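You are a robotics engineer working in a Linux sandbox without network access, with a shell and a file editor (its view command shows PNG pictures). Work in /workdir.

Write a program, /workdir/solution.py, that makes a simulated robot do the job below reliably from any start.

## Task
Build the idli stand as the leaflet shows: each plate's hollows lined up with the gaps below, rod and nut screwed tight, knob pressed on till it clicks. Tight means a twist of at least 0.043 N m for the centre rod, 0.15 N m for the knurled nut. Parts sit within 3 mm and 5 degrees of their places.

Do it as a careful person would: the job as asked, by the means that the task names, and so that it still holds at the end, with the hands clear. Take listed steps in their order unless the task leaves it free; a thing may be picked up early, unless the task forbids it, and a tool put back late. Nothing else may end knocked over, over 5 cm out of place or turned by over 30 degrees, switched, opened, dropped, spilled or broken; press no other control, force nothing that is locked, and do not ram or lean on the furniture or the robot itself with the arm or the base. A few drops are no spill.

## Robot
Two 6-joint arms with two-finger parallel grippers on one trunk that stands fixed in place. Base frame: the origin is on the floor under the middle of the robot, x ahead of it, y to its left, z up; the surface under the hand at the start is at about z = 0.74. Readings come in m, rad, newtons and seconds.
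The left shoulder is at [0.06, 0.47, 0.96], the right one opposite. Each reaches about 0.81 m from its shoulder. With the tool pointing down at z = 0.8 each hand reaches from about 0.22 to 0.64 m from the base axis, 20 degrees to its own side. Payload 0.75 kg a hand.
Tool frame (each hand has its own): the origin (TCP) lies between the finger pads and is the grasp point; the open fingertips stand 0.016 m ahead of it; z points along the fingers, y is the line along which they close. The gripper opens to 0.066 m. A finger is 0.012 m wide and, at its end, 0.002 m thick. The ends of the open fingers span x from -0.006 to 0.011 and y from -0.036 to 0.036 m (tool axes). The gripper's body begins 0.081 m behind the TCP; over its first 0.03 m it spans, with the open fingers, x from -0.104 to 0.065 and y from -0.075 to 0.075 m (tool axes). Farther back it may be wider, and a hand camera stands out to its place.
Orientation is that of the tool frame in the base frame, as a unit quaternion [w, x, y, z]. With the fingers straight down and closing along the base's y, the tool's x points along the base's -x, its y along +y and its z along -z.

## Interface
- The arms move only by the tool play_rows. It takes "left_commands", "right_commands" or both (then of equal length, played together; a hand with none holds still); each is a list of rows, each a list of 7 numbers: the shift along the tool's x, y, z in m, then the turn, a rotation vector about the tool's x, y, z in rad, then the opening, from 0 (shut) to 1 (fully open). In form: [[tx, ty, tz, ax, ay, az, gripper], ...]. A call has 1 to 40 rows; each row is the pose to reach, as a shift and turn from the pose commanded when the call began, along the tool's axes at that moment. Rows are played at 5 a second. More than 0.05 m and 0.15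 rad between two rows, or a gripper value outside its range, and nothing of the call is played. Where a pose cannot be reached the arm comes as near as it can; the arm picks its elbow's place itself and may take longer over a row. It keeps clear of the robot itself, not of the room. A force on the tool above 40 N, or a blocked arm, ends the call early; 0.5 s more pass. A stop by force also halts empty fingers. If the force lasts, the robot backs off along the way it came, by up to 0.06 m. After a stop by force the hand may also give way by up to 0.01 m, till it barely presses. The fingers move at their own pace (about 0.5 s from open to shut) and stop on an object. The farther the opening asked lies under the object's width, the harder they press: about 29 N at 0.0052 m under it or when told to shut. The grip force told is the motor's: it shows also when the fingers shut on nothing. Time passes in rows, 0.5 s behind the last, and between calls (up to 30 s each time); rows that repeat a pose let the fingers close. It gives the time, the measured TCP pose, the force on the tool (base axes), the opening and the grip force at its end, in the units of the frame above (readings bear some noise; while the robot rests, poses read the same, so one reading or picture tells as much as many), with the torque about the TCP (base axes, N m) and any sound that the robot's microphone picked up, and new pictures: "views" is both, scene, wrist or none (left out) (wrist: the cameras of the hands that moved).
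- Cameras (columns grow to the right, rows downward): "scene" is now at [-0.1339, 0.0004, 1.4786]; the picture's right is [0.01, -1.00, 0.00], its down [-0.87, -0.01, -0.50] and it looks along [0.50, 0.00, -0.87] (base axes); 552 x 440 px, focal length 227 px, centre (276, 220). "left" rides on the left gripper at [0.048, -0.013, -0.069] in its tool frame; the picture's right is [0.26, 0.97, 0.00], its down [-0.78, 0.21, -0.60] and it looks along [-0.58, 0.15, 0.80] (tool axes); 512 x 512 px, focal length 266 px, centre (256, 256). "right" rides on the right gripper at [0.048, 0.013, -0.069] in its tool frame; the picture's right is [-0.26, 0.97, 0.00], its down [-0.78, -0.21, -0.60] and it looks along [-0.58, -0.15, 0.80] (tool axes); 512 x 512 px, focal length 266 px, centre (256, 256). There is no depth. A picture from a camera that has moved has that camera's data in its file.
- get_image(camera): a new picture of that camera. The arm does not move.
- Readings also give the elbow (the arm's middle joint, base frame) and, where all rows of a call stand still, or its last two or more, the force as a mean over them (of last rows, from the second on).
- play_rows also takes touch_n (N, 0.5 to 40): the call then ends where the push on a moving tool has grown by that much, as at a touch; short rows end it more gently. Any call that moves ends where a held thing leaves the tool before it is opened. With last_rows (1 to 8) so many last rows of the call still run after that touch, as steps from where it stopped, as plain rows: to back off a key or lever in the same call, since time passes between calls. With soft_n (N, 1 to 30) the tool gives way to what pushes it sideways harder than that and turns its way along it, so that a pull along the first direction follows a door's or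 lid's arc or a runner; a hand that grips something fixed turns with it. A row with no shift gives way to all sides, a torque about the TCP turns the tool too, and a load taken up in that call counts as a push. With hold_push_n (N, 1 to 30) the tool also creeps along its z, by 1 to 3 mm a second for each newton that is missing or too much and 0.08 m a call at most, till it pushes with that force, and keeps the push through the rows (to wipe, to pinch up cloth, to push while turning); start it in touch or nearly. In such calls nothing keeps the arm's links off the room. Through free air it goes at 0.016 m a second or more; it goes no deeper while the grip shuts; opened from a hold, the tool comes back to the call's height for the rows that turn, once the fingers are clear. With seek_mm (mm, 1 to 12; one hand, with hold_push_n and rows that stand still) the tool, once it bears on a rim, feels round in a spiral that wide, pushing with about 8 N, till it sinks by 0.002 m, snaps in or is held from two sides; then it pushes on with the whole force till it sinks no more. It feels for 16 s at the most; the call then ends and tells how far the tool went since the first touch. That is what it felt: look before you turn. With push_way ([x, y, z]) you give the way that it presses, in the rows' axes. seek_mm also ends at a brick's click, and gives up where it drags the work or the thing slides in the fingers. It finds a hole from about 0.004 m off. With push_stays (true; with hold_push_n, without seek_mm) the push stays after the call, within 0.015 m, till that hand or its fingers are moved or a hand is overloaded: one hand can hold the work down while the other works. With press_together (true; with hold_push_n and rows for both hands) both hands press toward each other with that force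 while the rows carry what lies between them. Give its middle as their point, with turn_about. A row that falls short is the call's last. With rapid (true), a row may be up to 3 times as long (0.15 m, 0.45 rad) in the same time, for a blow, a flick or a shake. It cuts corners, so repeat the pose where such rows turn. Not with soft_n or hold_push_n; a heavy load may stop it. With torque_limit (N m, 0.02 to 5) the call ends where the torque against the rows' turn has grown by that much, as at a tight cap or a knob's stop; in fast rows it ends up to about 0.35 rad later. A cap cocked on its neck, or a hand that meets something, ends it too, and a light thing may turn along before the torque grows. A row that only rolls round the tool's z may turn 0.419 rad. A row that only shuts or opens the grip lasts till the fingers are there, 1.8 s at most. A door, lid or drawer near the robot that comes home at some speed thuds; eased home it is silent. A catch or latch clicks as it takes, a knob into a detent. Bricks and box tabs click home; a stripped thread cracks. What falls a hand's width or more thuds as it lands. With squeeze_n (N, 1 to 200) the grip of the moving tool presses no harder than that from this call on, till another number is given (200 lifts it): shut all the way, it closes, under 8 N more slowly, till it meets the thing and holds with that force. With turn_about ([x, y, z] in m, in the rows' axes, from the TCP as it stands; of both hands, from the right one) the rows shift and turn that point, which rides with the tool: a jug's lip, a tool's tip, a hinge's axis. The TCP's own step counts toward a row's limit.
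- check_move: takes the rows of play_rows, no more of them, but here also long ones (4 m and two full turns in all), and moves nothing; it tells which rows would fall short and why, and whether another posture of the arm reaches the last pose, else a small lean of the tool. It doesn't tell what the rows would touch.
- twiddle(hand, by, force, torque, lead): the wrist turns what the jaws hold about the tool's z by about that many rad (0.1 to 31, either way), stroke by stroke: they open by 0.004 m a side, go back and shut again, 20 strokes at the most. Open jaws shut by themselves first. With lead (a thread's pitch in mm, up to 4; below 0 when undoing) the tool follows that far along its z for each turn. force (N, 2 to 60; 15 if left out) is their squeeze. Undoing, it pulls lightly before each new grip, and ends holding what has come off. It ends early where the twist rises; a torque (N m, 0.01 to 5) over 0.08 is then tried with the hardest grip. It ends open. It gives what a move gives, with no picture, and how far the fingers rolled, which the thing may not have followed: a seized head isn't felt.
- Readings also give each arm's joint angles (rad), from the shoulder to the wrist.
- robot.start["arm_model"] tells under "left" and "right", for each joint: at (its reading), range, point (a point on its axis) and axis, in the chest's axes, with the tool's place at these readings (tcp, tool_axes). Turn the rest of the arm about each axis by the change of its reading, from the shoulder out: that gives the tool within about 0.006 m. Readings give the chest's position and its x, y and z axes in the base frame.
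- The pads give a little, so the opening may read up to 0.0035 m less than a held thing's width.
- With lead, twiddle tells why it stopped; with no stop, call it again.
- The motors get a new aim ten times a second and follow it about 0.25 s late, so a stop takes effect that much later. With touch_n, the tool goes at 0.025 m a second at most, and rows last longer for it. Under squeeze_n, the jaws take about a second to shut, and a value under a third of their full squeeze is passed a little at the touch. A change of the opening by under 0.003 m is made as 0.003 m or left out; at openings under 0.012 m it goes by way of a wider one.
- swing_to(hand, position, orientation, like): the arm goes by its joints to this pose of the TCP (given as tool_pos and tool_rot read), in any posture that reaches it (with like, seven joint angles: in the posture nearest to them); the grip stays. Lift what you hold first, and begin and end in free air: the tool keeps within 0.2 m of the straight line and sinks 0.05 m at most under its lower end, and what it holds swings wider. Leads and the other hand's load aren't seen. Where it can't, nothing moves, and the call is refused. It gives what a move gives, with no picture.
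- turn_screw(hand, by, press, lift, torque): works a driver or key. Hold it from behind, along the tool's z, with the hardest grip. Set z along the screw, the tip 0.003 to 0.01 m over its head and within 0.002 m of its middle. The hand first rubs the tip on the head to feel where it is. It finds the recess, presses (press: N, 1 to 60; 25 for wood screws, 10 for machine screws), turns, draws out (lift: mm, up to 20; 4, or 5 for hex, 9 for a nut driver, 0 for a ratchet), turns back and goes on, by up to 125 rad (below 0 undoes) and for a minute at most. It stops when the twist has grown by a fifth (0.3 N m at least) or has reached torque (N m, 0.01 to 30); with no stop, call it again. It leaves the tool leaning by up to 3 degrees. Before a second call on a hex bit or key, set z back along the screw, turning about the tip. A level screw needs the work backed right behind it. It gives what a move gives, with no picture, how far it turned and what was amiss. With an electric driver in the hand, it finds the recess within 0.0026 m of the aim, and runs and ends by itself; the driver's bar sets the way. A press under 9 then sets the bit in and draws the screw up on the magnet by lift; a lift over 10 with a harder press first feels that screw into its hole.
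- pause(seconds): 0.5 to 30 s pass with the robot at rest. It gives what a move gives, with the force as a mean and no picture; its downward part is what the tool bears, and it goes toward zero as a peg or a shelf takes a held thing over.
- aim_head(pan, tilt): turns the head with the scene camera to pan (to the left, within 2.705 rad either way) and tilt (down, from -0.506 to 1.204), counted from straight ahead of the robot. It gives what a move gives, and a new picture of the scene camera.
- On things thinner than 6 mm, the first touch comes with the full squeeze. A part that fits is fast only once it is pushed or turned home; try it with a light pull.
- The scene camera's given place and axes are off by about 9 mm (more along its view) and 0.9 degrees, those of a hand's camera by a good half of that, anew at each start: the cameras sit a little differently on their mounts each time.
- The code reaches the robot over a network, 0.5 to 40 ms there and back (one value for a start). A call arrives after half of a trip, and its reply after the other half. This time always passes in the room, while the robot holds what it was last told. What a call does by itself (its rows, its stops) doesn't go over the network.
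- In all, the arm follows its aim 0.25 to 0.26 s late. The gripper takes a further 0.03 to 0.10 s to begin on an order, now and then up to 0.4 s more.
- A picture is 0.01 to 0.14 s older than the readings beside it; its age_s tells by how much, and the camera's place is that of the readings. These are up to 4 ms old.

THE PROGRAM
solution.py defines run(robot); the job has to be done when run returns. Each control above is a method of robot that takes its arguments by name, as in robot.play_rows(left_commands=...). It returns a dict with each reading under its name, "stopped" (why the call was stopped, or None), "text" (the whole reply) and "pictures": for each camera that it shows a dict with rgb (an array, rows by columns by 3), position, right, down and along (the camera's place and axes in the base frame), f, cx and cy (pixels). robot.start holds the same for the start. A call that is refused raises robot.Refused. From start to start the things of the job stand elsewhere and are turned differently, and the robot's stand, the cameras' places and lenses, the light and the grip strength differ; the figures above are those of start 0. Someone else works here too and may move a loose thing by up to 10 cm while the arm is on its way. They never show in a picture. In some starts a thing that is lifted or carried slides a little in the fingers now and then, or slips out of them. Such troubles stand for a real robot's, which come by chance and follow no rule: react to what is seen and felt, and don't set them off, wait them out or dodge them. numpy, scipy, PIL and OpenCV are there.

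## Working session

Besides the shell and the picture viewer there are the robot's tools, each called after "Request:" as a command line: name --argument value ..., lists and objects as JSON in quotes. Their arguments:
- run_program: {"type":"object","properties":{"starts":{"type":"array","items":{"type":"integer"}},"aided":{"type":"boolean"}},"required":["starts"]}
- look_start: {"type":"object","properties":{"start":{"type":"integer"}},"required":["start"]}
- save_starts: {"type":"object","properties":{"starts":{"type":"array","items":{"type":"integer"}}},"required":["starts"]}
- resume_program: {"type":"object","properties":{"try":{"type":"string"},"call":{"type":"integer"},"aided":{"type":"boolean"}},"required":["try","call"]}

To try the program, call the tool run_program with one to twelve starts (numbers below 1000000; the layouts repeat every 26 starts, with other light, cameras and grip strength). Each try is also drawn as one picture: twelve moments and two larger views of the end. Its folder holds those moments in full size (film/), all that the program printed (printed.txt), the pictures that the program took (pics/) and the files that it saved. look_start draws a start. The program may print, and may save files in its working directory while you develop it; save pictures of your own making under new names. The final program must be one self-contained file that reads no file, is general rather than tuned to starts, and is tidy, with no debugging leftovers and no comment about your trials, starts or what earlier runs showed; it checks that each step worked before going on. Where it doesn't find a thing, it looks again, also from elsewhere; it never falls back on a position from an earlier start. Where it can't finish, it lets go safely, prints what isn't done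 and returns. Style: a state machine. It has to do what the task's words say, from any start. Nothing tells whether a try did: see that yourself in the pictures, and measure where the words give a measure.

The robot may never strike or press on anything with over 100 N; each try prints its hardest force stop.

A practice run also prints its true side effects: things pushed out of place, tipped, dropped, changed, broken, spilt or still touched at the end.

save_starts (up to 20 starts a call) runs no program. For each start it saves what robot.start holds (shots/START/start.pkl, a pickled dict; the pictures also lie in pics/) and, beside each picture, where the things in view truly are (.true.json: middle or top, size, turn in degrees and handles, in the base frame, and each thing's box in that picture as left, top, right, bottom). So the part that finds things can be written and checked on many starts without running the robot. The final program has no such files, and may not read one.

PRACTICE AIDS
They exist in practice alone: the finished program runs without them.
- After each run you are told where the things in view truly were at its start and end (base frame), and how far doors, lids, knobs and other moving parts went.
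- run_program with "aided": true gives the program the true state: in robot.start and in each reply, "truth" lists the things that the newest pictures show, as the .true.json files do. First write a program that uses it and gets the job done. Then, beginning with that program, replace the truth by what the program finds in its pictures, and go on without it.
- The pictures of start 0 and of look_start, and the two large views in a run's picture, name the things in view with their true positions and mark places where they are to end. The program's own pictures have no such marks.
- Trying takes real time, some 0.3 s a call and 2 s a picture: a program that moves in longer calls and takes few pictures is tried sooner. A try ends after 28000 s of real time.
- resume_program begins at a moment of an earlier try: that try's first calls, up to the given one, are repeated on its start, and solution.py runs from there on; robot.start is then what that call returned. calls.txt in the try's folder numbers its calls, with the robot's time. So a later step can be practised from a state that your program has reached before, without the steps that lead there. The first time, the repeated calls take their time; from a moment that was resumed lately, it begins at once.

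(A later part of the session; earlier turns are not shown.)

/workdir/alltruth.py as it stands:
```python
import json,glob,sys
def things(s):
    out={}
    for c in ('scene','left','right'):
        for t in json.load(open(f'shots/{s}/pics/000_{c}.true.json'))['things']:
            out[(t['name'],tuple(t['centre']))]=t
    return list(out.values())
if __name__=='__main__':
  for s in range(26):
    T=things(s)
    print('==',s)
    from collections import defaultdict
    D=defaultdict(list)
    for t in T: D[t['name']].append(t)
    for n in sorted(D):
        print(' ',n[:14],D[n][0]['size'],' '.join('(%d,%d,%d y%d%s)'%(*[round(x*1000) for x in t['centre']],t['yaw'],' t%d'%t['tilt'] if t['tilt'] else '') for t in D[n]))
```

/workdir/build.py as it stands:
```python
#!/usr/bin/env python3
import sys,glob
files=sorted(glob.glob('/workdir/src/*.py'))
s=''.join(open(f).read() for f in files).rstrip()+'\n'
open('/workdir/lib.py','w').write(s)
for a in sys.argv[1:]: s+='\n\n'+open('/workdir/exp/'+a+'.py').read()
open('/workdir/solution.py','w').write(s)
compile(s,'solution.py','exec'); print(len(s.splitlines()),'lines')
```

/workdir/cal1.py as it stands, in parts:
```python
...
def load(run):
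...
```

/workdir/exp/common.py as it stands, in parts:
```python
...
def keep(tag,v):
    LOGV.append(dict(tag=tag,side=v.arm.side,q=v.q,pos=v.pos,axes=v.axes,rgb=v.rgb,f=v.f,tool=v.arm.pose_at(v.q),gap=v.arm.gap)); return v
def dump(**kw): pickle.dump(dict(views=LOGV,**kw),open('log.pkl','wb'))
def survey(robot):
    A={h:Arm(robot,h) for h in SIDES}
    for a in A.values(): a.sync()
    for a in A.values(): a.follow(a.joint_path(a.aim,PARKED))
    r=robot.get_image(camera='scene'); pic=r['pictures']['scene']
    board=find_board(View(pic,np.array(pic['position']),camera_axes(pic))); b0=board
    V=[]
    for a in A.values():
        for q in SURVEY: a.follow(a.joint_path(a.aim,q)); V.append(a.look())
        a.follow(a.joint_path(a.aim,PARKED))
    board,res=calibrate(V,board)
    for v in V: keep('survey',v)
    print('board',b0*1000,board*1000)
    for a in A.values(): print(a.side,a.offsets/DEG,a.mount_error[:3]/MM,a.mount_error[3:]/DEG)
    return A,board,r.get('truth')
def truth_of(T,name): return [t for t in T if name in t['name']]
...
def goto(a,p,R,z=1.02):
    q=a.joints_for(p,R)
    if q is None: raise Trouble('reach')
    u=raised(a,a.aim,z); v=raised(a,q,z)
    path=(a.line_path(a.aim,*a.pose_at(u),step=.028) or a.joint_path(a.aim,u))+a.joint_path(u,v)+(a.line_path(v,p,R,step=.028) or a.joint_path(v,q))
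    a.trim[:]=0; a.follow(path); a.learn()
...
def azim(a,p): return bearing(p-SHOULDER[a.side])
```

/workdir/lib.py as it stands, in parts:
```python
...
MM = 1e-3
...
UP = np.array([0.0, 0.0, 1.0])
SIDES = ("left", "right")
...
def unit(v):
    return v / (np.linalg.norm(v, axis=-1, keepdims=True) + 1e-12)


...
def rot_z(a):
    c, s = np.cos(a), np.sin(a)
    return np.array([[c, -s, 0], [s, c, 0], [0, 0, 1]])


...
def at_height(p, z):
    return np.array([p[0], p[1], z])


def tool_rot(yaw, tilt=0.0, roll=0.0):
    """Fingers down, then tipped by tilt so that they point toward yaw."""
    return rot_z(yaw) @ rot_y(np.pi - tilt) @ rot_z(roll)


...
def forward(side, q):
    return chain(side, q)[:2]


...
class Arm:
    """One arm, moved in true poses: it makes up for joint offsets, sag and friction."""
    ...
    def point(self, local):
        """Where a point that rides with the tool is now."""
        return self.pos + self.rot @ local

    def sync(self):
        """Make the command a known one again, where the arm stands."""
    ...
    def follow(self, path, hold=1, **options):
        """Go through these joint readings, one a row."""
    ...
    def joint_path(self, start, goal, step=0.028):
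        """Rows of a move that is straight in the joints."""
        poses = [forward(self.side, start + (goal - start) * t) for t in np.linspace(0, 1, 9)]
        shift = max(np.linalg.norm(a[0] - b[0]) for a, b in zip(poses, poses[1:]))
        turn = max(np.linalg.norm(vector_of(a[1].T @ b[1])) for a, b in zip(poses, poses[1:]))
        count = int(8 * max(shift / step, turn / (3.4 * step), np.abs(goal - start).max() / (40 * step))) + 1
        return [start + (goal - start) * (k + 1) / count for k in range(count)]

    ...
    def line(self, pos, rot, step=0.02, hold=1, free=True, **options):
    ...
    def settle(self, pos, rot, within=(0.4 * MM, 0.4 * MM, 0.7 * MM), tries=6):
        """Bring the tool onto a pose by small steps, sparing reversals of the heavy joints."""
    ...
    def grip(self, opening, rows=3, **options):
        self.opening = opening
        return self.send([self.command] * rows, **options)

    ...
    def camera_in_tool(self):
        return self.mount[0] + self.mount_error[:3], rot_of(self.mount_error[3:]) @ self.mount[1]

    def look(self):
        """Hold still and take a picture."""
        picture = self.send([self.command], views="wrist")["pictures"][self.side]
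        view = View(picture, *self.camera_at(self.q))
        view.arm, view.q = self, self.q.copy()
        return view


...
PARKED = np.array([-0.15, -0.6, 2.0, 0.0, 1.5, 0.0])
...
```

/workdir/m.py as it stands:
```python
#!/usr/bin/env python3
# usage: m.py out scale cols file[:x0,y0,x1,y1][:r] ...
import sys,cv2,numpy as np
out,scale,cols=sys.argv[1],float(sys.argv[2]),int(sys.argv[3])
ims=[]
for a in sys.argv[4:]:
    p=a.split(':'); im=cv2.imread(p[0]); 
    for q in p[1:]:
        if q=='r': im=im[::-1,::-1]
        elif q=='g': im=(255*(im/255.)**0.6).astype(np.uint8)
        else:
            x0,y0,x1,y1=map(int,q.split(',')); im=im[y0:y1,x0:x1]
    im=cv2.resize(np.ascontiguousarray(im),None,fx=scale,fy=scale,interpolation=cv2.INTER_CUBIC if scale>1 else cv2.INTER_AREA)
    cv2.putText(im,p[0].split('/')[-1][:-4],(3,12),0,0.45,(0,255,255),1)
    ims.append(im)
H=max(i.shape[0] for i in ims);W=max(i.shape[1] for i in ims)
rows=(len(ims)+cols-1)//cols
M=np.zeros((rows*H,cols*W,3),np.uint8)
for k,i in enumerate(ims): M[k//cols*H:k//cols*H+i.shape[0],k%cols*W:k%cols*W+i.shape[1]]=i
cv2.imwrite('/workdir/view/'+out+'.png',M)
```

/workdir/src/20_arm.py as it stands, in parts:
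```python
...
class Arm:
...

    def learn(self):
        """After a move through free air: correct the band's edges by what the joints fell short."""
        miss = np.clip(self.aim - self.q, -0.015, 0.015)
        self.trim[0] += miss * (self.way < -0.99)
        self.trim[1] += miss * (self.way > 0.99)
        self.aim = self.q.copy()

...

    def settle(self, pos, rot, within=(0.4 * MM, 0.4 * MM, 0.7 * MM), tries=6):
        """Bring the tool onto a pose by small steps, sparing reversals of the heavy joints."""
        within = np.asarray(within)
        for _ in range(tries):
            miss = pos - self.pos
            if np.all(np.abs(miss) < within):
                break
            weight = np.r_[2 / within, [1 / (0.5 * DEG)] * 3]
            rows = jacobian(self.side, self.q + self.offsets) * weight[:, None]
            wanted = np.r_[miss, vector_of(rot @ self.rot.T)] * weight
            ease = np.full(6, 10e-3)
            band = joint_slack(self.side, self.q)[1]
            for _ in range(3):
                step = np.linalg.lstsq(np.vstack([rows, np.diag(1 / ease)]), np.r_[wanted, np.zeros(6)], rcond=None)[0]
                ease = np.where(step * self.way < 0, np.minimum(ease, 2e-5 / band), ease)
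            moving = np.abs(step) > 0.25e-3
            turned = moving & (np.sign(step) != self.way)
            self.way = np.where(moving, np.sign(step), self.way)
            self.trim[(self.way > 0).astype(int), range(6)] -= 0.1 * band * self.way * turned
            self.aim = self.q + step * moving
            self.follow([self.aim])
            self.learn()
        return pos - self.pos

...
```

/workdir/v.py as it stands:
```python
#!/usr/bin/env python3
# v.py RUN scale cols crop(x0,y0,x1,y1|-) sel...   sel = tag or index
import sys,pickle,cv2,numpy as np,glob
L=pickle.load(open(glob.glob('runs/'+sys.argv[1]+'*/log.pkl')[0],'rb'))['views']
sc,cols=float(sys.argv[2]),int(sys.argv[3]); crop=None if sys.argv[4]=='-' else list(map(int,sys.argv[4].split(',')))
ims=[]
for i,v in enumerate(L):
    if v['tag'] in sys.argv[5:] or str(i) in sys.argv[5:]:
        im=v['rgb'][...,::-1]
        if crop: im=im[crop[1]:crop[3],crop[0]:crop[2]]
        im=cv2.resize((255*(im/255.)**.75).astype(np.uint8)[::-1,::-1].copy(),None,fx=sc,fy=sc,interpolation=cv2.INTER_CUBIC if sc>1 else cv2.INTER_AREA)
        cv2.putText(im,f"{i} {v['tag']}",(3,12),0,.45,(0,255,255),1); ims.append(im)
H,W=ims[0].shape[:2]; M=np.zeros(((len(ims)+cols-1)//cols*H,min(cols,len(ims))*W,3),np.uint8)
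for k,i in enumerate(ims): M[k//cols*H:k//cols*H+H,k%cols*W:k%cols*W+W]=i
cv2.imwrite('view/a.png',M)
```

View /workdir/view/a.png

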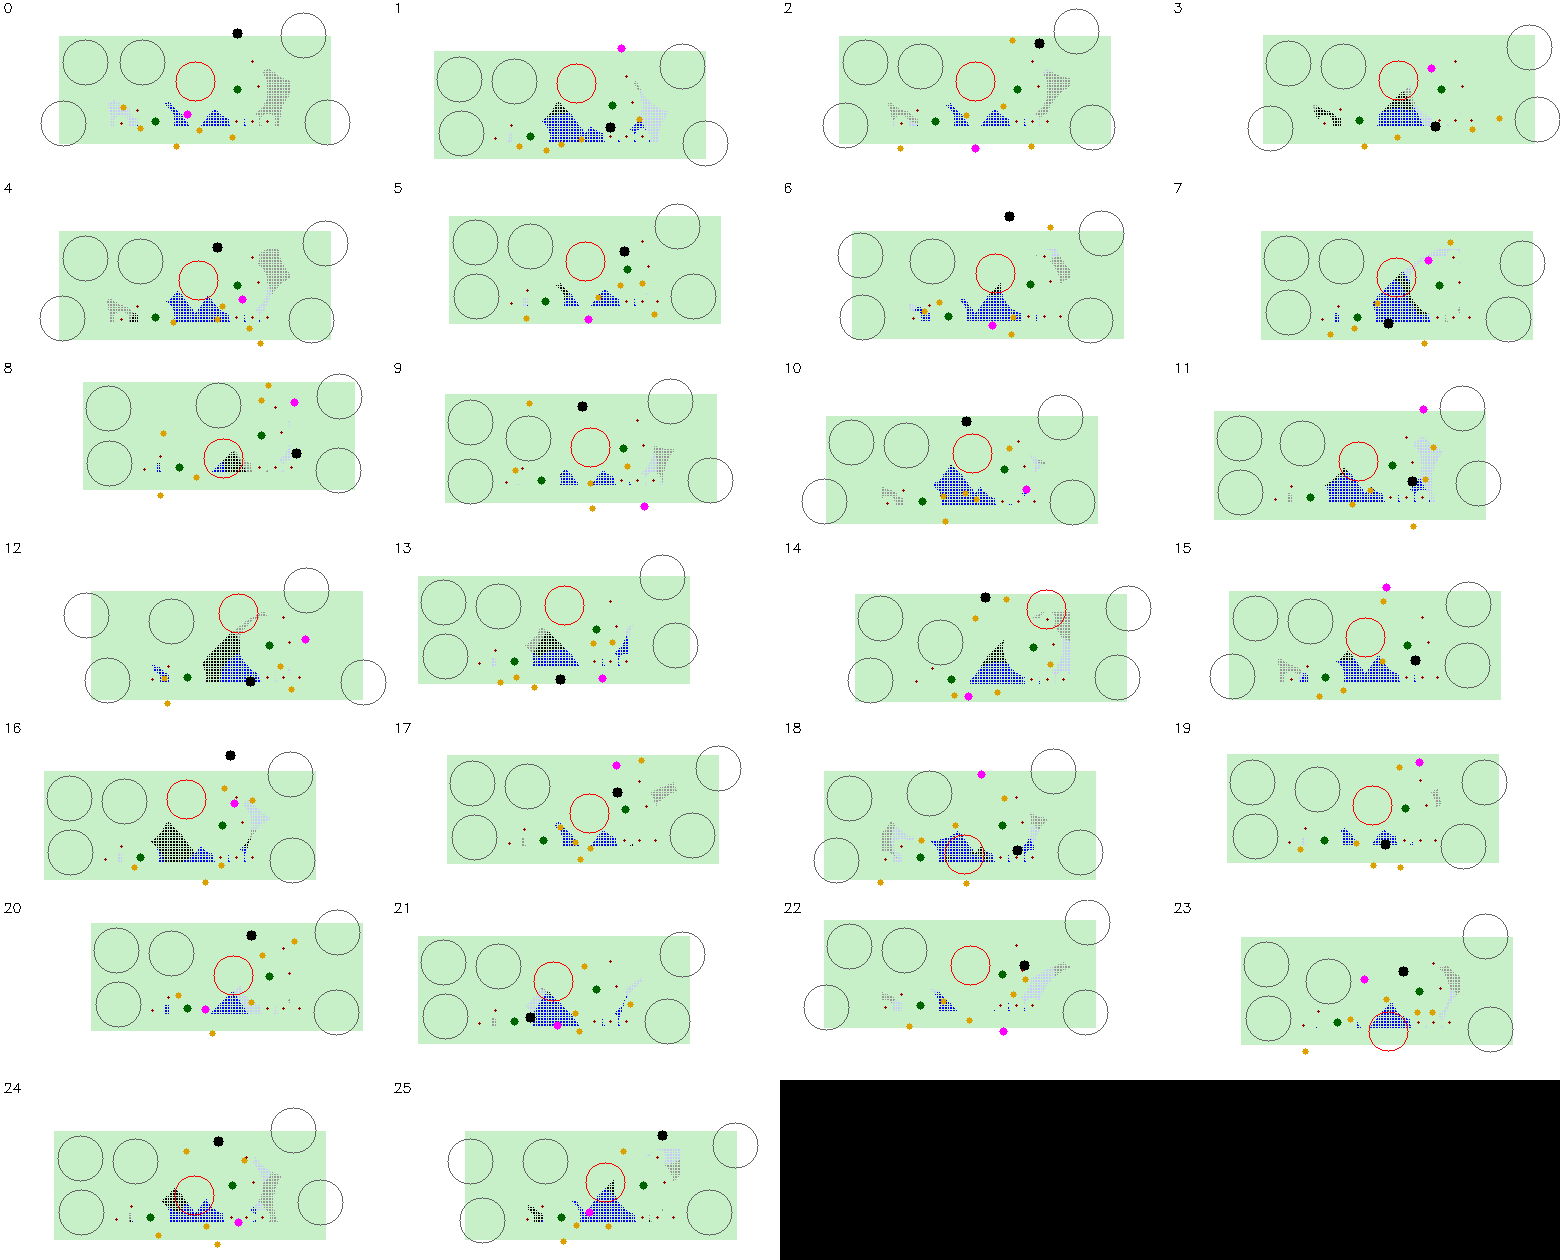

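```bash
cd /workdir
python3 alltruth.py | grep -A8 '== 16'; python3 alltruth.py | grep -E 'centre rod|green' | awk '{printf "%s ", $(NF-1)} NR%2==0{print ""}' | python3 -c "
import sys,numpy as np
for i,l in enumerate(sys.stdin):
    r,b=[np.array(eval(x+')'))/1000 for x in l.split()]
    print(i,r[:2],round(np.hypot(r[0]-.06,r[1]-.47),3),round(np.hypot(r[0]-.06,r[1]+.47),3),end=' | ')"
python3 - <<'E'
s=open('/workdir/src/20_arm.py').read()
s=s.replace("miss = np.clip(self.aim - self.q, -0.015, 0.015)","miss = gain * np.clip(self.aim - self.q, -0.015, 0.015)").replace("def learn(self):","def learn(self, gain=0.7):")
s=s.replace("within=(0.4 * MM, 0.4 * MM, 0.7 * MM), tries=6","within=(0.6 * MM, 0.6 * MM, 1.0 * MM), tries=8").replace("> 0.25e-3","> 0.5e-3")
open('/workdir/src/20_arm.py','w').write(s)
E
```

```text
== 16
  black lifting  [0.03, 0.03, 0.027] (667,-111,753 y144 t180)
  centre rod [0.019, 0.019, 0.185] (345,175,845 y-90)
  green work boa [0.86, 0.34, 0.03] (445,50,755 y-90)
  idli plate [0.146, 0.146, 0.024] (531,400,764 y-80) (359,395,764 y-15) (520,225,764 y-50) (606,-302,762 y-94 t11) (334,-310,764 y-177)
  knurled nut [0.028, 0.028, 0.012] (515,-124,758 y71)
  spacer sleeve [0.016, 0.015, 0.015] (312,193,759 y-59) (264,-32,747 y2) (526,-183,759 y69) (562,-93,759 y92) (317,-82,759 y96)
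  three-legged s [0.128, 0.111, 0.028] (528,29,766 y24)
  wide washer [0.022, 0.021, 0.002] (445,-85,763 y-90)
0 [0.395 0.125] 0.481 0.683 | 1 [0.345 0.174] 0.411 0.704 | 2 [0.395 0.125] 0.481 0.683 | 3 [0.394 0.017] 0.563 0.591 | 4 [0.345 0.125] 0.447 0.66 | 5 [0.395 0.125] 0.481 0.683 | 6 [0.346 0.083] 0.481 0.623 | 7 [0.345 0.025] 0.528 0.571 | 8 [0.44  0.051] 0.566 0.645 | 9 [0.398 0.139] 0.473 0.697 | 10 [0.333 0.168] 0.407 0.694 | 11 [0.345 0.175] 0.41 0.705 | 12 [0.345 0.025] 0.528 0.571 | 13 [0.395 0.225] 0.415 0.772 | 14 [0.34  0.078] 0.482 0.615 | 15 [0.345 0.125] 0.447 0.66 | 16 [0.345 0.175] 0.41 0.705 | 17 [0.395 0.131] 0.477 0.688 | 18 [0.345 0.175] 0.41 0.705 | 19 [0.398 0.13 ] 0.479 0.689 | 20 [0.435 0.025] 0.582 0.621 | 21 [0.395 0.225] 0.415 0.772 | 22 [0.445 0.175] 0.485 0.751 | 23 [0.39  0.087] 0.506 0.647 | 24 [0.346 0.141] 0.436 0.675 | 25 [0.345 0.075] 0.487 0.615 | 
```

```bash
cd /workdir && cat >> exp/common.py <<'E'
GRIP=np.array([0.0035,0,0.011])
def st(a,tag,local=GRIP,ref=None):
    p=a.point(local)-(0 if ref is None else ref)
    print(f"{a.reply['clock']:6.1f} {tag:10s}",p/MM,'F',a.force,'T',a.torque,'gap',round(a.gap/MM,1),'fg',a.reply[a.side+'_finger_force'],[v for k,v in a.reply.items() if 'sound' in k or 'hear' in k])
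def extra(r): return ' / '.join(l for l in r['text'].splitlines() if not l.startswith(('left','right','chest','head','clock')))
def watch(a,c,dist=.17,dyaw=0,tilt=.45,up=0):
    R=tool_rot(azim(a,c)+dyaw,tilt); place,axes=a.camera_in_tool(); d=R@unit(np.array([0,-.15,1])@axes)
    goto(a,c-d*dist-R@place,R)
def pick(a,c,R,opening=.045,local=GRIP,**kw):
    p=c-R@local; a.opening=opening
    goto(a,p+.04*UP,R); a.line(p+.016*UP,R,step=.012); a.settle(p+.016*UP,R); a.line(p+.003*UP,R,step=.007); a.settle(p+.001*UP,R); st(a,'pre',local,c)
    a.grip(0,**kw); st(a,'grip',local,c); held=a.rot.T@(c-a.pos); held[1]=0
    return held
def lower(a,c,R,held,z1,step=.002,lag=.003,tag='low'):
    z=a.point(held)[2]
    while z>z1:
        z-=step; a.line(at_height(c,z)-R@held,R,step=.004,free=False); st(a,tag,held,at_height(c,z))
        if a.point(held)[2]-z>lag: break
E
cat > exp/rod.py <<'E'
def run(robot):
    A,board,T=survey(robot); a,b=A['left'],A['right']
    pickle.dump(({h:(x.offsets,x.mount_error) for h,x in A.items()},board),open('cal.pkl','wb'))
    tb=np.array(truth_of(T,'board')[0]['centre'])
    def fix(p): return at_height(board,0)+rot_z(board[2])@(np.array(p)-at_height(tb,0))
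    hub=fix([.5225,.0413,.7765]); site=fix([.41,.07,.7765])
    watch(b,at_height(site,.8),dyaw=0.3)
    R=tool_rot(azim(a,hub),.5); held=pick(a,hub,R); keep('foot',a.look())
    a.line(a.pos+.04*UP,R); st(a,'lifted'); keep('foot',a.look()); keep('obs',b.look())
    a.line(site+.03*UP-R@held,R); a.line(site+.008*UP-R@held,R); a.settle(site+.006*UP-R@held,R)
    lower(a,site,R,held,site[2]-.006); site=a.point(held); a.grip(.045); st(a,'open',held,site); keep('obs',b.look())
    a.line(a.pos+.05*UP,R); keep('foot',a.look())
    rod=fix([.345,.175,.905]); R=tool_rot(azim(a,site),0); L=np.array([0.0005,0,0.008]); a.opening=.04
    goto(a,rod+.06*UP-R@L,R); held=pick(a,rod,R,.03,L); keep('rod',a.look())
    a.line(a.pos+.06*UP,R,step=.01); st(a,'lifted'); tip=held+a.rot.T@UP*(.752-.905)
    a.line(at_height(site,.80)-R@tip,R); a.settle(at_height(site,.788)-R@tip,R); keep('obs',b.look()); keep('rod',a.look())
    lower(a,site,R,tip,.755,lag=.007); keep('obs',b.look()); print(extra(a.reply))
    print('site',site.tolist(),'tip',tip.tolist())
    dump()
E
./build.py common rod
```

```text
564 lines
```

Request:
run_program --starts '[16]' --aided true

```text
start 16: the program crashed; ended at 90 s after 39 calls; force stops 0; side effects: none; picture: runs/013_start16/film.png
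truly, at the start (base frame, m): three-legged stand foot middle [0.528, 0.029, 0.766], turned 24.0 degrees; idli plate middle [0.531, 0.4, 0.764], turned -80.0 degrees; spacer sleeve middle [0.312, 0.193, 0.759], turned -59.0 degrees; idli plate middle [0.359, 0.395, 0.764], turned -15.0 degrees; spacer sleeve middle [0.264, -0.032, 0.747], turned 2.0 degrees; idli plate middle [0.52, 0.225, 0.764], turned -50.0 degrees; spacer sleeve middle [0.526, -0.183, 0.759], turned 69.0 degrees; idli plate middle [0.606, -0.302, 0.762], turned -94.0 degrees; spacer sleeve middle [0.562, -0.093, 0.759], turned 92.0 degrees; idli plate middle [0.334, -0.31, 0.764], turned -177.0 degrees; spacer sleeve middle [0.317, -0.082, 0.759], turned 96.0 degrees; wide washer middle [0.445, -0.085, 0.763], turned -90.0 degrees; centre rod middle [0.345, 0.175, 0.845], turned -90.0 degrees; knurled nut middle [0.515, -0.124, 0.758], turned 71.0 degrees; black lifting knob middle [0.667, -0.111, 0.753], turned 144.0 degrees; green work board middle [0.445, 0.05, 0.755], turned -90.0 degrees
truly, at the end (base frame, m): three-legged stand foot middle [0.528, 0.029, 0.766], turned 24.0 degrees; idli plate middle [0.531, 0.4, 0.764], turned -80.0 degrees; spacer sleeve middle [0.312, 0.193, 0.759], turned -59.0 degrees; idli plate middle [0.359, 0.395, 0.764], turned -15.0 degrees; spacer sleeve middle [0.264, -0.032, 0.747], turned 2.0 degrees; idli plate middle [0.52, 0.225, 0.764], turned -50.0 degrees; spacer sleeve middle [0.526, -0.183, 0.759], turned 69.0 degrees; idli plate middle [0.606, -0.302, 0.762], turned -94.0 degrees; idli plate middle [0.334, -0.31, 0.764], turned -177.0 degrees; spacer sleeve middle [0.317, -0.082, 0.759], turned 96.0 degrees; centre rod middle [0.345, 0.175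, 0.845], turned -90.0 degrees; knurled nut middle [0.515, -0.124, 0.758], turned 71.0 degrees; black lifting knob middle [0.667, -0.111, 0.753], turned 144.0 degrees
cal 0.26 [-0.2  0.3  2.5  4.5  3.4  6.1 -1.   0.1]
board [451.45  44.24   0.  ] [441.31  47.28  -8.14]
left [-0.41 -0.38  0.62  2.19 -0.76  2.46] [4.   0.41 4.55] [0.09 0.17 0.35]
right [-2.2  -0.52  0.57  4.6   1.8  -3.28] [-1.07  1.15 -2.57] [0.57 0.1  0.11]
Traceback (most recent call last):
  File "solution.py", line 549, in run
    tb=np.array(truth_of(T,'board')[0]['centre'])
                ~~~~~~~~~~~~~~~~~~~^^^
IndexError: list index out of range
```

```bash
cd /workdir && sed -i "s/tb=np.array(truth_of(T,'board')\[0\]\['centre'\])/tb=np.array([.445,.05,0])/" exp/rod.py && ./build.py common rod
```

```text
564 lines
```

Request:
run_program --starts '[16]' --aided true

```text
start 16: the program crashed; ended at 137 s after 69 calls; force stops 0; side effects: idli foot is still touched; picture: runs/014_start16/film.png
truly, at the start (base frame, m): three-legged stand foot middle [0.528, 0.029, 0.766], turned 24.0 degrees; idli plate middle [0.531, 0.4, 0.764], turned -80.0 degrees; spacer sleeve middle [0.312, 0.193, 0.759], turned -59.0 degrees; idli plate middle [0.359, 0.395, 0.764], turned -15.0 degrees; spacer sleeve middle [0.264, -0.032, 0.747], turned 2.0 degrees; idli plate middle [0.52, 0.225, 0.764], turned -50.0 degrees; spacer sleeve middle [0.526, -0.183, 0.759], turned 69.0 degrees; idli plate middle [0.606, -0.302, 0.762], turned -94.0 degrees; spacer sleeve middle [0.562, -0.093, 0.759], turned 92.0 degrees; idli plate middle [0.334, -0.31, 0.764], turned -177.0 degrees; spacer sleeve middle [0.317, -0.082, 0.759], turned 96.0 degrees; wide washer middle [0.445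, -0.085, 0.763], turned -90.0 degrees; centre rod middle [0.345, 0.175, 0.845], turned -90.0 degrees; knurled nut middle [0.515, -0.124, 0.758], turned 71.0 degrees; black lifting knob middle [0.667, -0.111, 0.753], turned 144.0 degrees; green work board middle [0.445, 0.05, 0.755], turned -90.0 degrees
truly, at the end (base frame, m): three-legged stand foot middle [0.469, 0.041, 0.779], turned 24.0 degrees; idli plate middle [0.531, 0.4, 0.764], turned -80.0 degrees; idli plate middle [0.359, 0.395, 0.764], turned -15.0 degrees; spacer sleeve middle [0.264, -0.032, 0.747], turned 2.0 degrees; idli plate middle [0.52, 0.225, 0.764], turned -50.0 degrees; spacer sleeve middle [0.526, -0.183, 0.759], turned 69.0 degrees; idli plate middle [0.605, -0.302, 0.762], turned -94.0 degrees; spacer sleeve middle [0.562, -0.093, 0.759], turned 92.0 degrees; idli plate middle [0.334, -0.31, 0.764], turned -177.0 degrees; spacer sleeve middle [0.317, -0.082, 0.759], turned 96.0 degrees; centre rod middle [0.345, 0.175, 0.845], turned -90.0 degrees; knurled nut middle [0.515, -0.124, 0.758], turned 71.0 degrees; black lifting knob middle [0.667, -0.111, 0.753], turned 144.0 degrees; green work board middle [0.445, 0.05, 0.755], turned -90.0 degrees; idli stand leaflet middle [0.759, 0.248, 0.873], turned -95.0 degrees
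cal 0.27 [ 0.1  0.4  1.4  4.1  1.9  3.7 -0.3  0.3]
board [451.45  44.09   0.  ] [441.35  47.69  -7.04]
left [-0.42 -0.49  0.71  2.15 -0.74  2.35] [3.91 0.1  5.04] [0.11 0.09 0.52]
right [-2.09 -0.65  0.68  4.51  1.74 -3.21] [-1.98  1.5  -2.06] [0.53 0.13 0.13]
 124.0 pre        [0.35 0.08 0.12] F [-3.3  3.4  1.7] T [0.14 0.07 0.  ] gap 45.1 fg 0.1 []
 125.4 grip       [0.97 0.59 0.52] F [-5.29  4.74  2.27] T [-0.07 -0.29 -0.04] gap 22.8 fg 30.8 []
 127.4 lifted     [518.42  41.71 806.96] F [ 0.4 -0.9 -8. ] T [-0.12 -0.15 -0.02] gap 22.8 fg 30.7 []
Traceback (most recent call last):
  File "solution.py", line 556, in run
    lower(a,site,R,held,site[2]-.006); site=a.point(held); a.grip(.045); st(a,'open',held,site); keep('obs',b.look())
    ~~~~~^^^^^^^^^^^^^^^^^^^^^^^^^^^^
  File "solution.py", line 542, in lower
    z-=step; a.line(at_height(c,z)-R@held,R,step=.004,free=False); st(a,tag,held,at_height(c,z))
             ~~~~~~^^^^^^^^^^^^^^^^^^^^^^^^^^^^^^^^^^^^^^^^^^^^^^
  File "solution.py", line 324, in line
    reply = self.follow(path, hold, **options)
  File "solution.py", line 287, in follow
    reply = self.send(poses + poses[-1:] * hold, **options)
  File "solution.py", line 269, in send
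    reply = self.note(self.robot.play_rows(**{self.side + "_commands": rows}, **options))
                      ~~~~~~~~~~~~~~~~~~~~^^^^^^^^^^^^^^^^^^^^^^^^^^^^^^^^^^^^^^^^^^^^^^
Refused: row 1 steps farther than a row can; nothing moved
```

```bash
cd /workdir && tail -22 runs/014_start16/calls.txt | tr '\n' ';'; ls runs/014_start16/pics | tail -6; P=runs/014_start16/pics; ./m.py a 0.8 4 $(ls $P/*.png | tail -3 | sed 's/$/:r:g/') $(ls runs/014_start16/film/* | tail -1)
```

```text
47 118.3 s play_rows;48 119.2 s play_rows;49 120.2 s play_rows;50 121.3 s play_rows;51 122.2 s play_rows;52 123.1 s play_rows;53 124.0 s play_rows;54 125.4 s play_rows;55 126.1 s play_rows;56 127.4 s play_rows;57 128.2 s play_rows;58 128.9 s play_rows;59 130.0 s play_rows;60 131.5 s play_rows;61 132.3 s play_rows;62 133.0 s play_rows;63 133.7 s play_rows;64 134.4 s play_rows;65 135.1 s play_rows;66 135.9 s play_rows;67 136.6 s play_rows;68 137.3 s play_rows;069_left.json
069_left.png
072_left.json
072_left.png
073_right.json
073_right.png
```

View /workdir/view/a.png

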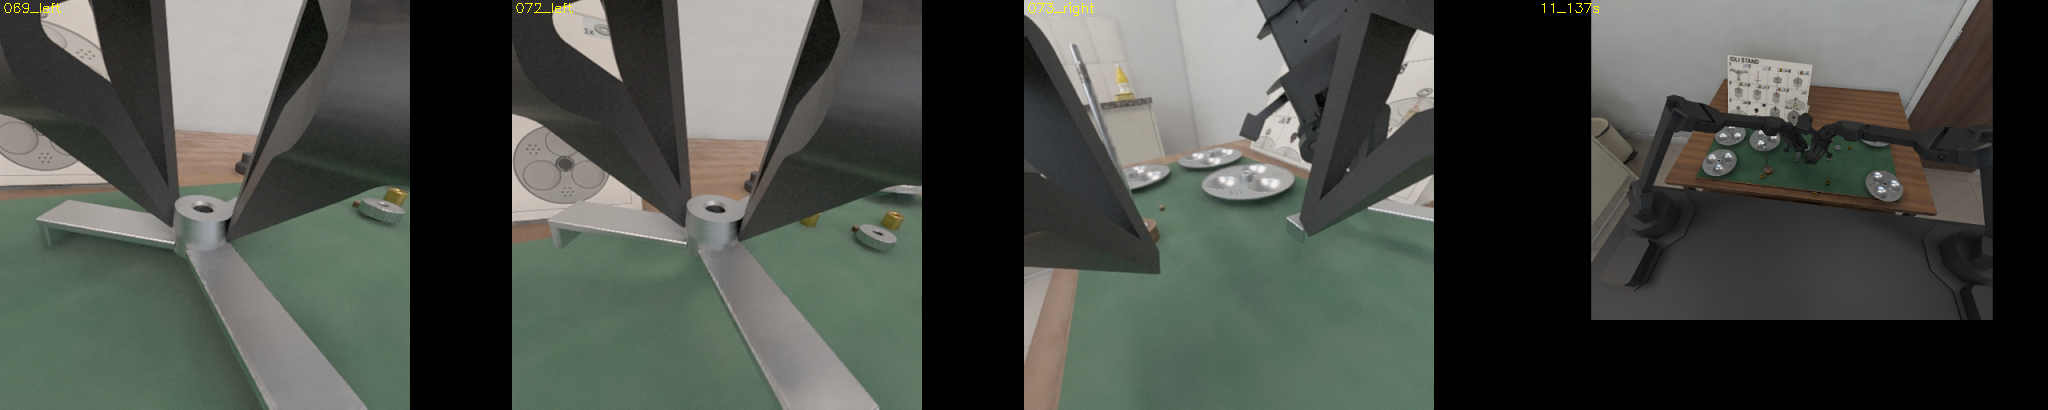

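```bash
cd /workdir && cat > mkcal.py <<'E'
import pickle,sys,glob,numpy as np
c,b=pickle.load(open(glob.glob('runs/'+sys.argv[1]+'*/cal.pkl')[0],'rb'))
open('exp/cal.py','w').write('CAL='+repr({h:(v[0].tolist(),v[1].tolist()) for h,v in c.items()})+'\nBOARD=np.array('+repr(b.tolist())+''')
def quick(robot,parked=True):
    A={h:Arm(robot,h) for h in SIDES}
    for h,a in A.items():
        a.offsets,a.mount_error=map(np.array,CAL[h]); a.note(robot.start); a.opening=a.gap if robot.start[h+'_finger_force']<5 else 0
    for a in A.values(): a.sync()
    if parked:
        for a in A.values(): a.follow(a.joint_path(a.aim,PARKED))
    return A,BOARD
''')
E
python3 mkcal.py 014; python3 - <<'E'
s=open('/workdir/exp/rod.py').read()
s=s.replace("A,board,T=survey(robot)","A,board=quick(robot)").replace("    pickle.dump(({h:(x.offsets,x.mount_error) for h,x in A.items()},board),open('cal.pkl','wb'))\n","").replace("dyaw=0.3)","dist=.3,dyaw=0.0,tilt=.6)")
open('/workdir/exp/rod.py','w').write(s)
s=open('/workdir/exp/common.py').read()
s=s.replace("    print('board',b0","    pickle.dump(({h:(x.offsets,x.mount_error) for h,x in A.items()},board),open('cal.pkl','wb'))\n    print('board',b0")
s+='''
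_note=Arm.note
def note(self,r):
    if r is not getattr(self,'reply',None) and 'text' in r and extra(r) and r is not self.robot.start: print('  >>',extra(r)[:420])
    return _note(self,r)
Arm.note=note
'''
open('/workdir/exp/common.py','w').write(s)
E
./build.py common cal rod
```

```text
582 lines
```

Request:
run_program --starts '[16]' --aided true

```text
start 16: the program ran to its end; ended at 84 s after 62 calls; force stops 0; side effects: idli rod is still touched; picture: runs/015_start16/film.png
truly, at the start (base frame, m): three-legged stand foot middle [0.528, 0.029, 0.766], turned 24.0 degrees; idli plate middle [0.531, 0.4, 0.764], turned -80.0 degrees; spacer sleeve middle [0.312, 0.193, 0.759], turned -59.0 degrees; idli plate middle [0.359, 0.395, 0.764], turned -15.0 degrees; spacer sleeve middle [0.264, -0.032, 0.747], turned 2.0 degrees; idli plate middle [0.52, 0.225, 0.764], turned -50.0 degrees; spacer sleeve middle [0.526, -0.183, 0.759], turned 69.0 degrees; idli plate middle [0.606, -0.302, 0.762], turned -94.0 degrees; spacer sleeve middle [0.562, -0.093, 0.759], turned 92.0 degrees; idli plate middle [0.334, -0.31, 0.764], turned -177.0 degrees; spacer sleeve middle [0.317, -0.082, 0.759], turned 96.0 degrees; wide washer middle [0.445, -0.085, 0.763], turned -90.0 degrees; centre rod middle [0.345, 0.175, 0.845], turned -90.0 degrees; knurled nut middle [0.515, -0.124, 0.758], turned 71.0 degrees; black lifting knob middle [0.667, -0.111, 0.753], turned 144.0 degrees; green work board middle [0.445, 0.05, 0.755], turned -90.0 degrees
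truly, at the end (base frame, m): three-legged stand foot middle [0.417, 0.057, 0.766], turned 24.0 degrees; idli plate middle [0.531, 0.4, 0.764], turned -80.0 degrees; spacer sleeve middle [0.312, 0.193, 0.759], turned -59.0 degrees; idli plate middle [0.359, 0.395, 0.764], turned -15.0 degrees; spacer sleeve middle [0.264, -0.032, 0.747], turned 2.0 degrees; idli plate middle [0.52, 0.225, 0.764], turned -50.0 degrees; idli plate middle [0.605, -0.302, 0.762], turned -94.0 degrees; spacer sleeve middle [0.562, -0.093, 0.759], turned 92.0 degrees; idli plate middle [0.334, -0.31, 0.764], turned -177.0 degrees; spacer sleeve middle [0.317, -0.082, 0.759], turned 96.0 degrees; wide washer middle [0.445, -0.085, 0.763], turned -90.0 degrees; centre rod middle [0.412, 0.068, 0.872], turned -91.0 degrees; knurled nut middle [0.515, -0.124, 0.758], turned 71.0 degrees; black lifting knob middle [0.667, -0.111, 0.753], turned 144.0 degrees; green work board middle [0.445, 0.05, 0.755], turned -90.0 degrees; idli stand leaflet middle [0.759, 0.248, 0.873], turned -95.0 degrees
  35.5 pre        [2.11 0.19 2.77] F [ 4.8 -4.4 -4.6] T [0.12 0.2  0.04] gap 45.1 fg 0.1 []
  36.8 grip       [2.79 0.76 3.74] F [ 1.12 -1.05 -1.1 ] T [ 0.1   0.21 -0.01] gap 22.8 fg 31.4 []
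  38.9 lifted     [519.93  41.44 812.29] F [ 0.7 -2.  -8.9] T [-0.11 -0.21 -0.03] gap 22.8 fg 30.5 []
  48.7 low        [ 0.16 -1.    0.09] F [-0.2 -0.2  2.4] T [0.17 0.09 0.06] gap 22.8 fg 30.8 []
  49.6 low        [ 0.15 -0.4   0.25] F [ 0.4 -1.8  1.2] T [0.26 0.07 0.02] gap 22.8 fg 30.7 []
  50.5 low        [ 1.01 -0.22  0.02] F [ 0.7 -1.1  2.2] T [0.21 0.13 0.05] gap 22.8 fg 30.7 []
  51.5 low        [ 0.8  -0.52  0.85] F [ 0.5 -0.2  2.3] T [0.14 0.16 0.05] gap 22.8 fg 31.1 []
  52.4 low        [ 1.14 -0.79  2.48] F [-0.9  1.8  6.3] T [0.11 0.2  0.02] gap 22.8 fg 31.4 []
  53.3 low        [ 1.95 -1.3   4.2 ] F [-1.   0.8  8.4] T [0.2  0.17 0.01] gap 22.8 fg 30.3 []
  54.6 open       [ 0.22  1.3  -2.99] F [ 0.23 -0.39  4.14] T [-0.01  0.06  0.05] gap 44.9 fg 0.1 []
  67.1 pre        [-0.34  0.42  0.25] F [ 2.2 -1.3  4. ] T [ 0.22  0.08 -0.03] gap 29.8 fg 0.0 []
  68.5 grip       [-0.07  0.86  0.02] F [ 0.64 -0.63  3.96] T [-0.11  0.11  0.03] gap 7.0 fg 31.2 []
  71.1 lifted     [340.18 177.23 959.74] F [ 0.5 -0.5 -6.7] T [-0.13 -0.13 -0.05] gap 7.0 fg 31.4 []
  76.7 low        [-0.83  1.34 -0.53] F [ 13.4 -15.8   0.4] T [0.13 0.19 0.03] gap 7.0 fg 30.9 []
  77.7 low        [-0.74  1.23 -0.65] F [ 2.5 -2.3 -1.3] T [-0.11 -0.09 -0.02] gap 7.0 fg 30.9 []
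  78.6 low        [-0.7   0.72 -0.13] F [ 3.2 -4.8  3.2] T [0.24 0.11 0.  ] gap 7.0 fg 31.3 []
  79.5 low        [ 2.22 -1.61  0.01] F [ 5.4 -6.4  8. ] T [-0.15  0.13  0.02] gap 7.0 fg 31.4 []
  80.4 low        [ 2.19 -1.68  1.9 ] F [  8.3 -10.2  11.9] T [0.06 0.32 0.03] gap 7.0 fg 30.5 []
  81.3 low        [ 2.52 -2.16  3.93] F [ 8.4 -9.2 14.3] T [ 0.13  0.28 -0.01] gap 7.0 fg 31.2 []
  82.3 low        [ 2.85 -2.42  5.82] F [ 7.6 -8.1 14.9] T [0.13 0.29 0.04] gap 7.0 fg 31.5 []
  83.2 low        [ 2.94 -2.63  7.8 ] F [ 4.2 -4.3 14.5] T [0.08 0.29 0.04] gap 7.0 fg 31.3 []

site [0.4084383625762916, 0.06664086715974234, 0.7754969184819945] tip [-0.0010505432164496762, -0.0005446412575688973, 0.16101371548682994]
```

```bash
cd /workdir
cat >> exp/common.py <<'E'
_init=Arm.__init__
def init(self,robot,side):
    s=1 if side=='right' else -1
    if side not in robot.start.get('pictures',{}):
        p,R=forward(side,np.delete(np.array(robot.start[side+'_joint angles']),2))
        M=np.array([[-.256*s,.9667,0],[-.7753,-.2053*s,-.5972],[-.5773,-.1532*s,.8021]])@R.T
        robot.start.setdefault('pictures',{})[side]=dict(position=p+R@[.0478,.0128*s,-.0686],right=M[0],down=M[1],along=M[2])
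    _init(self,robot,side)
Arm.__init__=init
def tru(r,*names):
    for t in r.get('truth') or []:
        if any(n in t['name'] for n in names): print('    T',t['name'][-8:],np.array(t['centre'])/MM,t['yaw'],t['tilt'],t['foot_top_z'])
E
sed -i 's/^    for a in A.values(): a.sync()\n    if parked//' mkcal.py; python3 - <<'E'
s=open('/workdir/mkcal.py').read()
s=s.replace("    for a in A.values(): a.sync()\n    if parked:\n","    if parked:\n        for a in A.values(): a.sync()\n")
open('/workdir/mkcal.py','w').write(s)
E
python3 mkcal.py 014; tail -14 runs/015_start16/calls.txt | tr '\n' ';'
cat > exp/tw.py <<'E'
def run(robot):
    A,board=quick(robot,False); a,b=A['left'],A['right']; b.sync(); st(a,'start')
    for k in range(8):
        r=a.note(robot.twiddle(hand='left',by=3.0,lead=1.25,force=15,torque=0.06)); st(a,'tw'); print(a.q)
        keep('obs',b.look()); tru(b.reply,'rod','foot')
    dump()
E
./build.py common cal tw
```

```text
49 71.1 s play_rows;50 73.2 s play_rows;51 74.2 s play_rows;52 74.9 s play_rows;53 75.6 s play_rows;54 76.7 s play_rows;55 77.7 s play_rows;56 78.6 s play_rows;57 79.5 s play_rows;58 80.4 s play_rows;59 81.3 s play_rows;60 82.3 s play_rows;61 83.2 s play_rows;62 83.9 s play_rows;582 lines
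```

Request:
resume_program --try "015_start16" --call 59 --aided true

```text
start 16: the program ran to its end; ended at 298 s after 17 calls; force stops 0; side effects: none; picture: runs/016_start16/film.png
truly, at the start (base frame, m): three-legged stand foot middle [0.528, 0.029, 0.766], turned 24.0 degrees; idli plate middle [0.531, 0.4, 0.764], turned -80.0 degrees; spacer sleeve middle [0.312, 0.193, 0.759], turned -59.0 degrees; idli plate middle [0.359, 0.395, 0.764], turned -15.0 degrees; spacer sleeve middle [0.264, -0.032, 0.747], turned 2.0 degrees; idli plate middle [0.52, 0.225, 0.764], turned -50.0 degrees; spacer sleeve middle [0.526, -0.183, 0.759], turned 69.0 degrees; idli plate middle [0.606, -0.302, 0.762], turned -94.0 degrees; spacer sleeve middle [0.562, -0.093, 0.759], turned 92.0 degrees; idli plate middle [0.334, -0.31, 0.764], turned -177.0 degrees; spacer sleeve middle [0.317, -0.082, 0.759], turned 96.0 degrees; wide washer middle [0.445, -0.085, 0.763], turned -90.0 degrees; centre rod middle [0.345, 0.175, 0.845], turned -90.0 degrees; knurled nut middle [0.515, -0.124, 0.758], turned 71.0 degrees; black lifting knob middle [0.667, -0.111, 0.753], turned 144.0 degrees; green work board middle [0.445, 0.05, 0.755], turned -90.0 degrees
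truly, at the end (base frame, m): three-legged stand foot middle [0.428, 0.066, 0.766], turned 14.0 degrees; idli plate middle [0.531, 0.4, 0.764], turned -80.0 degrees; spacer sleeve middle [0.312, 0.193, 0.759], turned -59.0 degrees; idli plate middle [0.359, 0.395, 0.764], turned -15.0 degrees; spacer sleeve middle [0.264, -0.032, 0.747], turned 2.0 degrees; idli plate middle [0.52, 0.225, 0.764], turned -50.0 degrees; idli plate middle [0.605, -0.302, 0.762], turned -94.0 degrees; spacer sleeve middle [0.562, -0.093, 0.759], turned 92.0 degrees; idli plate middle [0.334, -0.31, 0.764], turned -177.0 degrees; spacer sleeve middle [0.317, -0.082, 0.759], turned 96.0 degrees; wide washer middle [0.445, -0.085, 0.763], turned -90.0 degrees; centre rod middle [0.425, 0.078, 0.872], turned 77.0 degrees; knurled nut middle [0.515, -0.124, 0.758], turned 71.0 degrees; black lifting knob middle [0.667, -0.111, 0.753], turned 144.0 degrees; green work board middle [0.445, 0.05, 0.755], turned -90.0 degrees; idli stand leaflet middle [0.759, 0.248, 0.873], turned -95.0 degrees
7.5] T [0.02 0.32 0.01] gap 7.0 fg 26.3 []
[ 0.87  0.7   0.91 -0.05  1.56 -3.06]
    T and foot [417.  58. 766.] 25.0 0 [0.752, 0.78]
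    T ntre rod [412.  69. 872.] 119.0 0 [0.779, 0.964]
  >> fingers rolled: 0.052 / strokes: 3 / stopped: the arm has no room for the strokes
 130.0 tw         [409.58  67.08 930.85] F [ 11.  -12.1   6.6] T [-0.04  0.34  0.  ] gap 7.2 fg 25.5 []
[ 0.88  0.7   0.91 -0.07  1.57 -3.06]
    T and foot [418.  58. 766.] 25.0 0 [0.752, 0.78]
    T ntre rod [412.  69. 872.] 119.0 0 [0.779, 0.964]
  >> fingers rolled: 0.262 / strokes: 3 / stopped: the arm has no room for the strokes
 161.4 tw         [410.6   68.34 935.94] F [ 0.5 -1.6  2.4] T [0.   0.22 0.02] gap 7.2 fg 25.3 []
[ 0.87  0.7   0.89 -0.07  1.59 -3.06]
    T and foot [420.  62. 767.] 22.0 2 [0.751, 0.783]
    T ntre rod [414.  71. 873.] 105.0 2 [0.78, 0.966]
  >> fingers rolled: 0.052 / strokes: 3 / stopped: the arm has no room for the strokes
 197.7 tw         [411.87  71.44 940.56] F [ 4.8 -4.3  2.9] T [-0.01  0.29  0.04] gap 7.2 fg 25.2 []
[ 0.87  0.7   0.87 -0.07  1.62 -2.77]
    T and foot [421.  65. 767.] 23.0 1 [0.751, 0.782]
    T ntre rod [414.  75. 872.] 104.0 1 [0.78, 0.965]
  >> fingers rolled: 0.052 / strokes: 3 / stopped: the arm has no room for the strokes
 227.8 tw         [408.9   71.21 934.14] F [ 6.5 -7.4  2.7] T [0.07 0.29 0.  ] gap 7.0 fg 24.9 []
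[ 0.88  0.7   0.9  -0.08  1.6  -3.06]
    T and foot [421.  65. 767.] 23.0 2 [0.75, 0.784]
    T ntre rod [414.  74. 873.] 103.0 2 [0.78, 0.966]
  >> fingers rolled: 0.052 / strokes: 3 / stopped: the arm has no room for the strokes
 262.5 tw         [404.66  70.75 927.54] F [ 2.1 -0.4  0.7] T [-0.08 -0.03  0.02] gap 7.0 fg 25.1 []
[ 0.89  0.7   0.92 -0.09  1.59 -3.06]
    T and foot [420.  66. 768.] 21.0 4 [0.749, 0.787]
    T ntre rod [412.  73. 874.] 101.0 4 [0.781, 0.967]
  >> fingers rolled: 0.017 / strokes: 1 / stopped: the grip shut on nothing
 282.4 tw         [407.95  75.71 928.79] F [ 1.82 -1.73  3.12] T [ 0.07  0.07 -0.01] gap 4.3 fg 16.3 []
[ 0.88  0.7   0.92 -0.1   1.6  -2.88]
    T and foot [427.  65. 768.] 14.0 3 [0.75, 0.787]
    T ntre rod [421.  73. 874.] 77.0 3 [0.781, 0.967]
  >> fingers rolled: 0.0 / strokes: 0 / stopped: the grip shut on nothing
 297.4 tw         [406.16  75.91 929.52] F [ 5.36 -6.23  2.2 ] T [0.15 0.16 0.03] gap 0.0 fg 6.1 []
[ 0.89  0.7   0.92 -0.1   1.6  -1.96]
    T and foot [428.  66. 766.] 14.0 0 [0.752, 0.78]
    T ntre rod [425.  78. 872.] 77.0 0 [0.779, 0.964]
```

```bash
cd /workdir && head -12 runs/016_start16/printed.txt; grep -A4 "def run" -q exp/tw.py; ./v.py 015 0.75 4 - foot obs rod; cp view/a.png view/b.png; ./v.py 016 2 4 180,100,360,330 0 1 4 7
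```

```text
  81.3 start      [407.25  69.34 929.75] F [  8.2 -10.5  13.3] T [0.12 0.28 0.03] gap 7.0 fg 31.3 []
  >> fingers rolled: 2.67 / strokes: 5 / stopped: the arm has no room for the strokes
 108.8 tw         [410.99  65.53 929.04] F [  9.2 -10.8   7.5] T [0.02 0.32 0.01] gap 7.0 fg 26.3 []
[ 0.87  0.7   0.91 -0.05  1.56 -3.06]
    T and foot [417.  58. 766.] 25.0 0 [0.752, 0.78]
    T ntre rod [412.  69. 872.] 119.0 0 [0.779, 0.964]
  >> fingers rolled: 0.052 / strokes: 3 / stopped: the arm has no room for the strokes
 130.0 tw         [409.58  67.08 930.85] F [ 11.  -12.1   6.6] T [-0.04  0.34  0.  ] gap 7.2 fg 25.5 []
[ 0.88  0.7   0.91 -0.07  1.57 -3.06]
    T and foot [418.  58. 766.] 25.0 0 [0.752, 0.78]
    T ntre rod [412.  69. 872.] 119.0 0 [0.779, 0.964]
  >> fingers rolled: 0.262 / strokes: 3 / stopped: the arm has no room for the strokes
```

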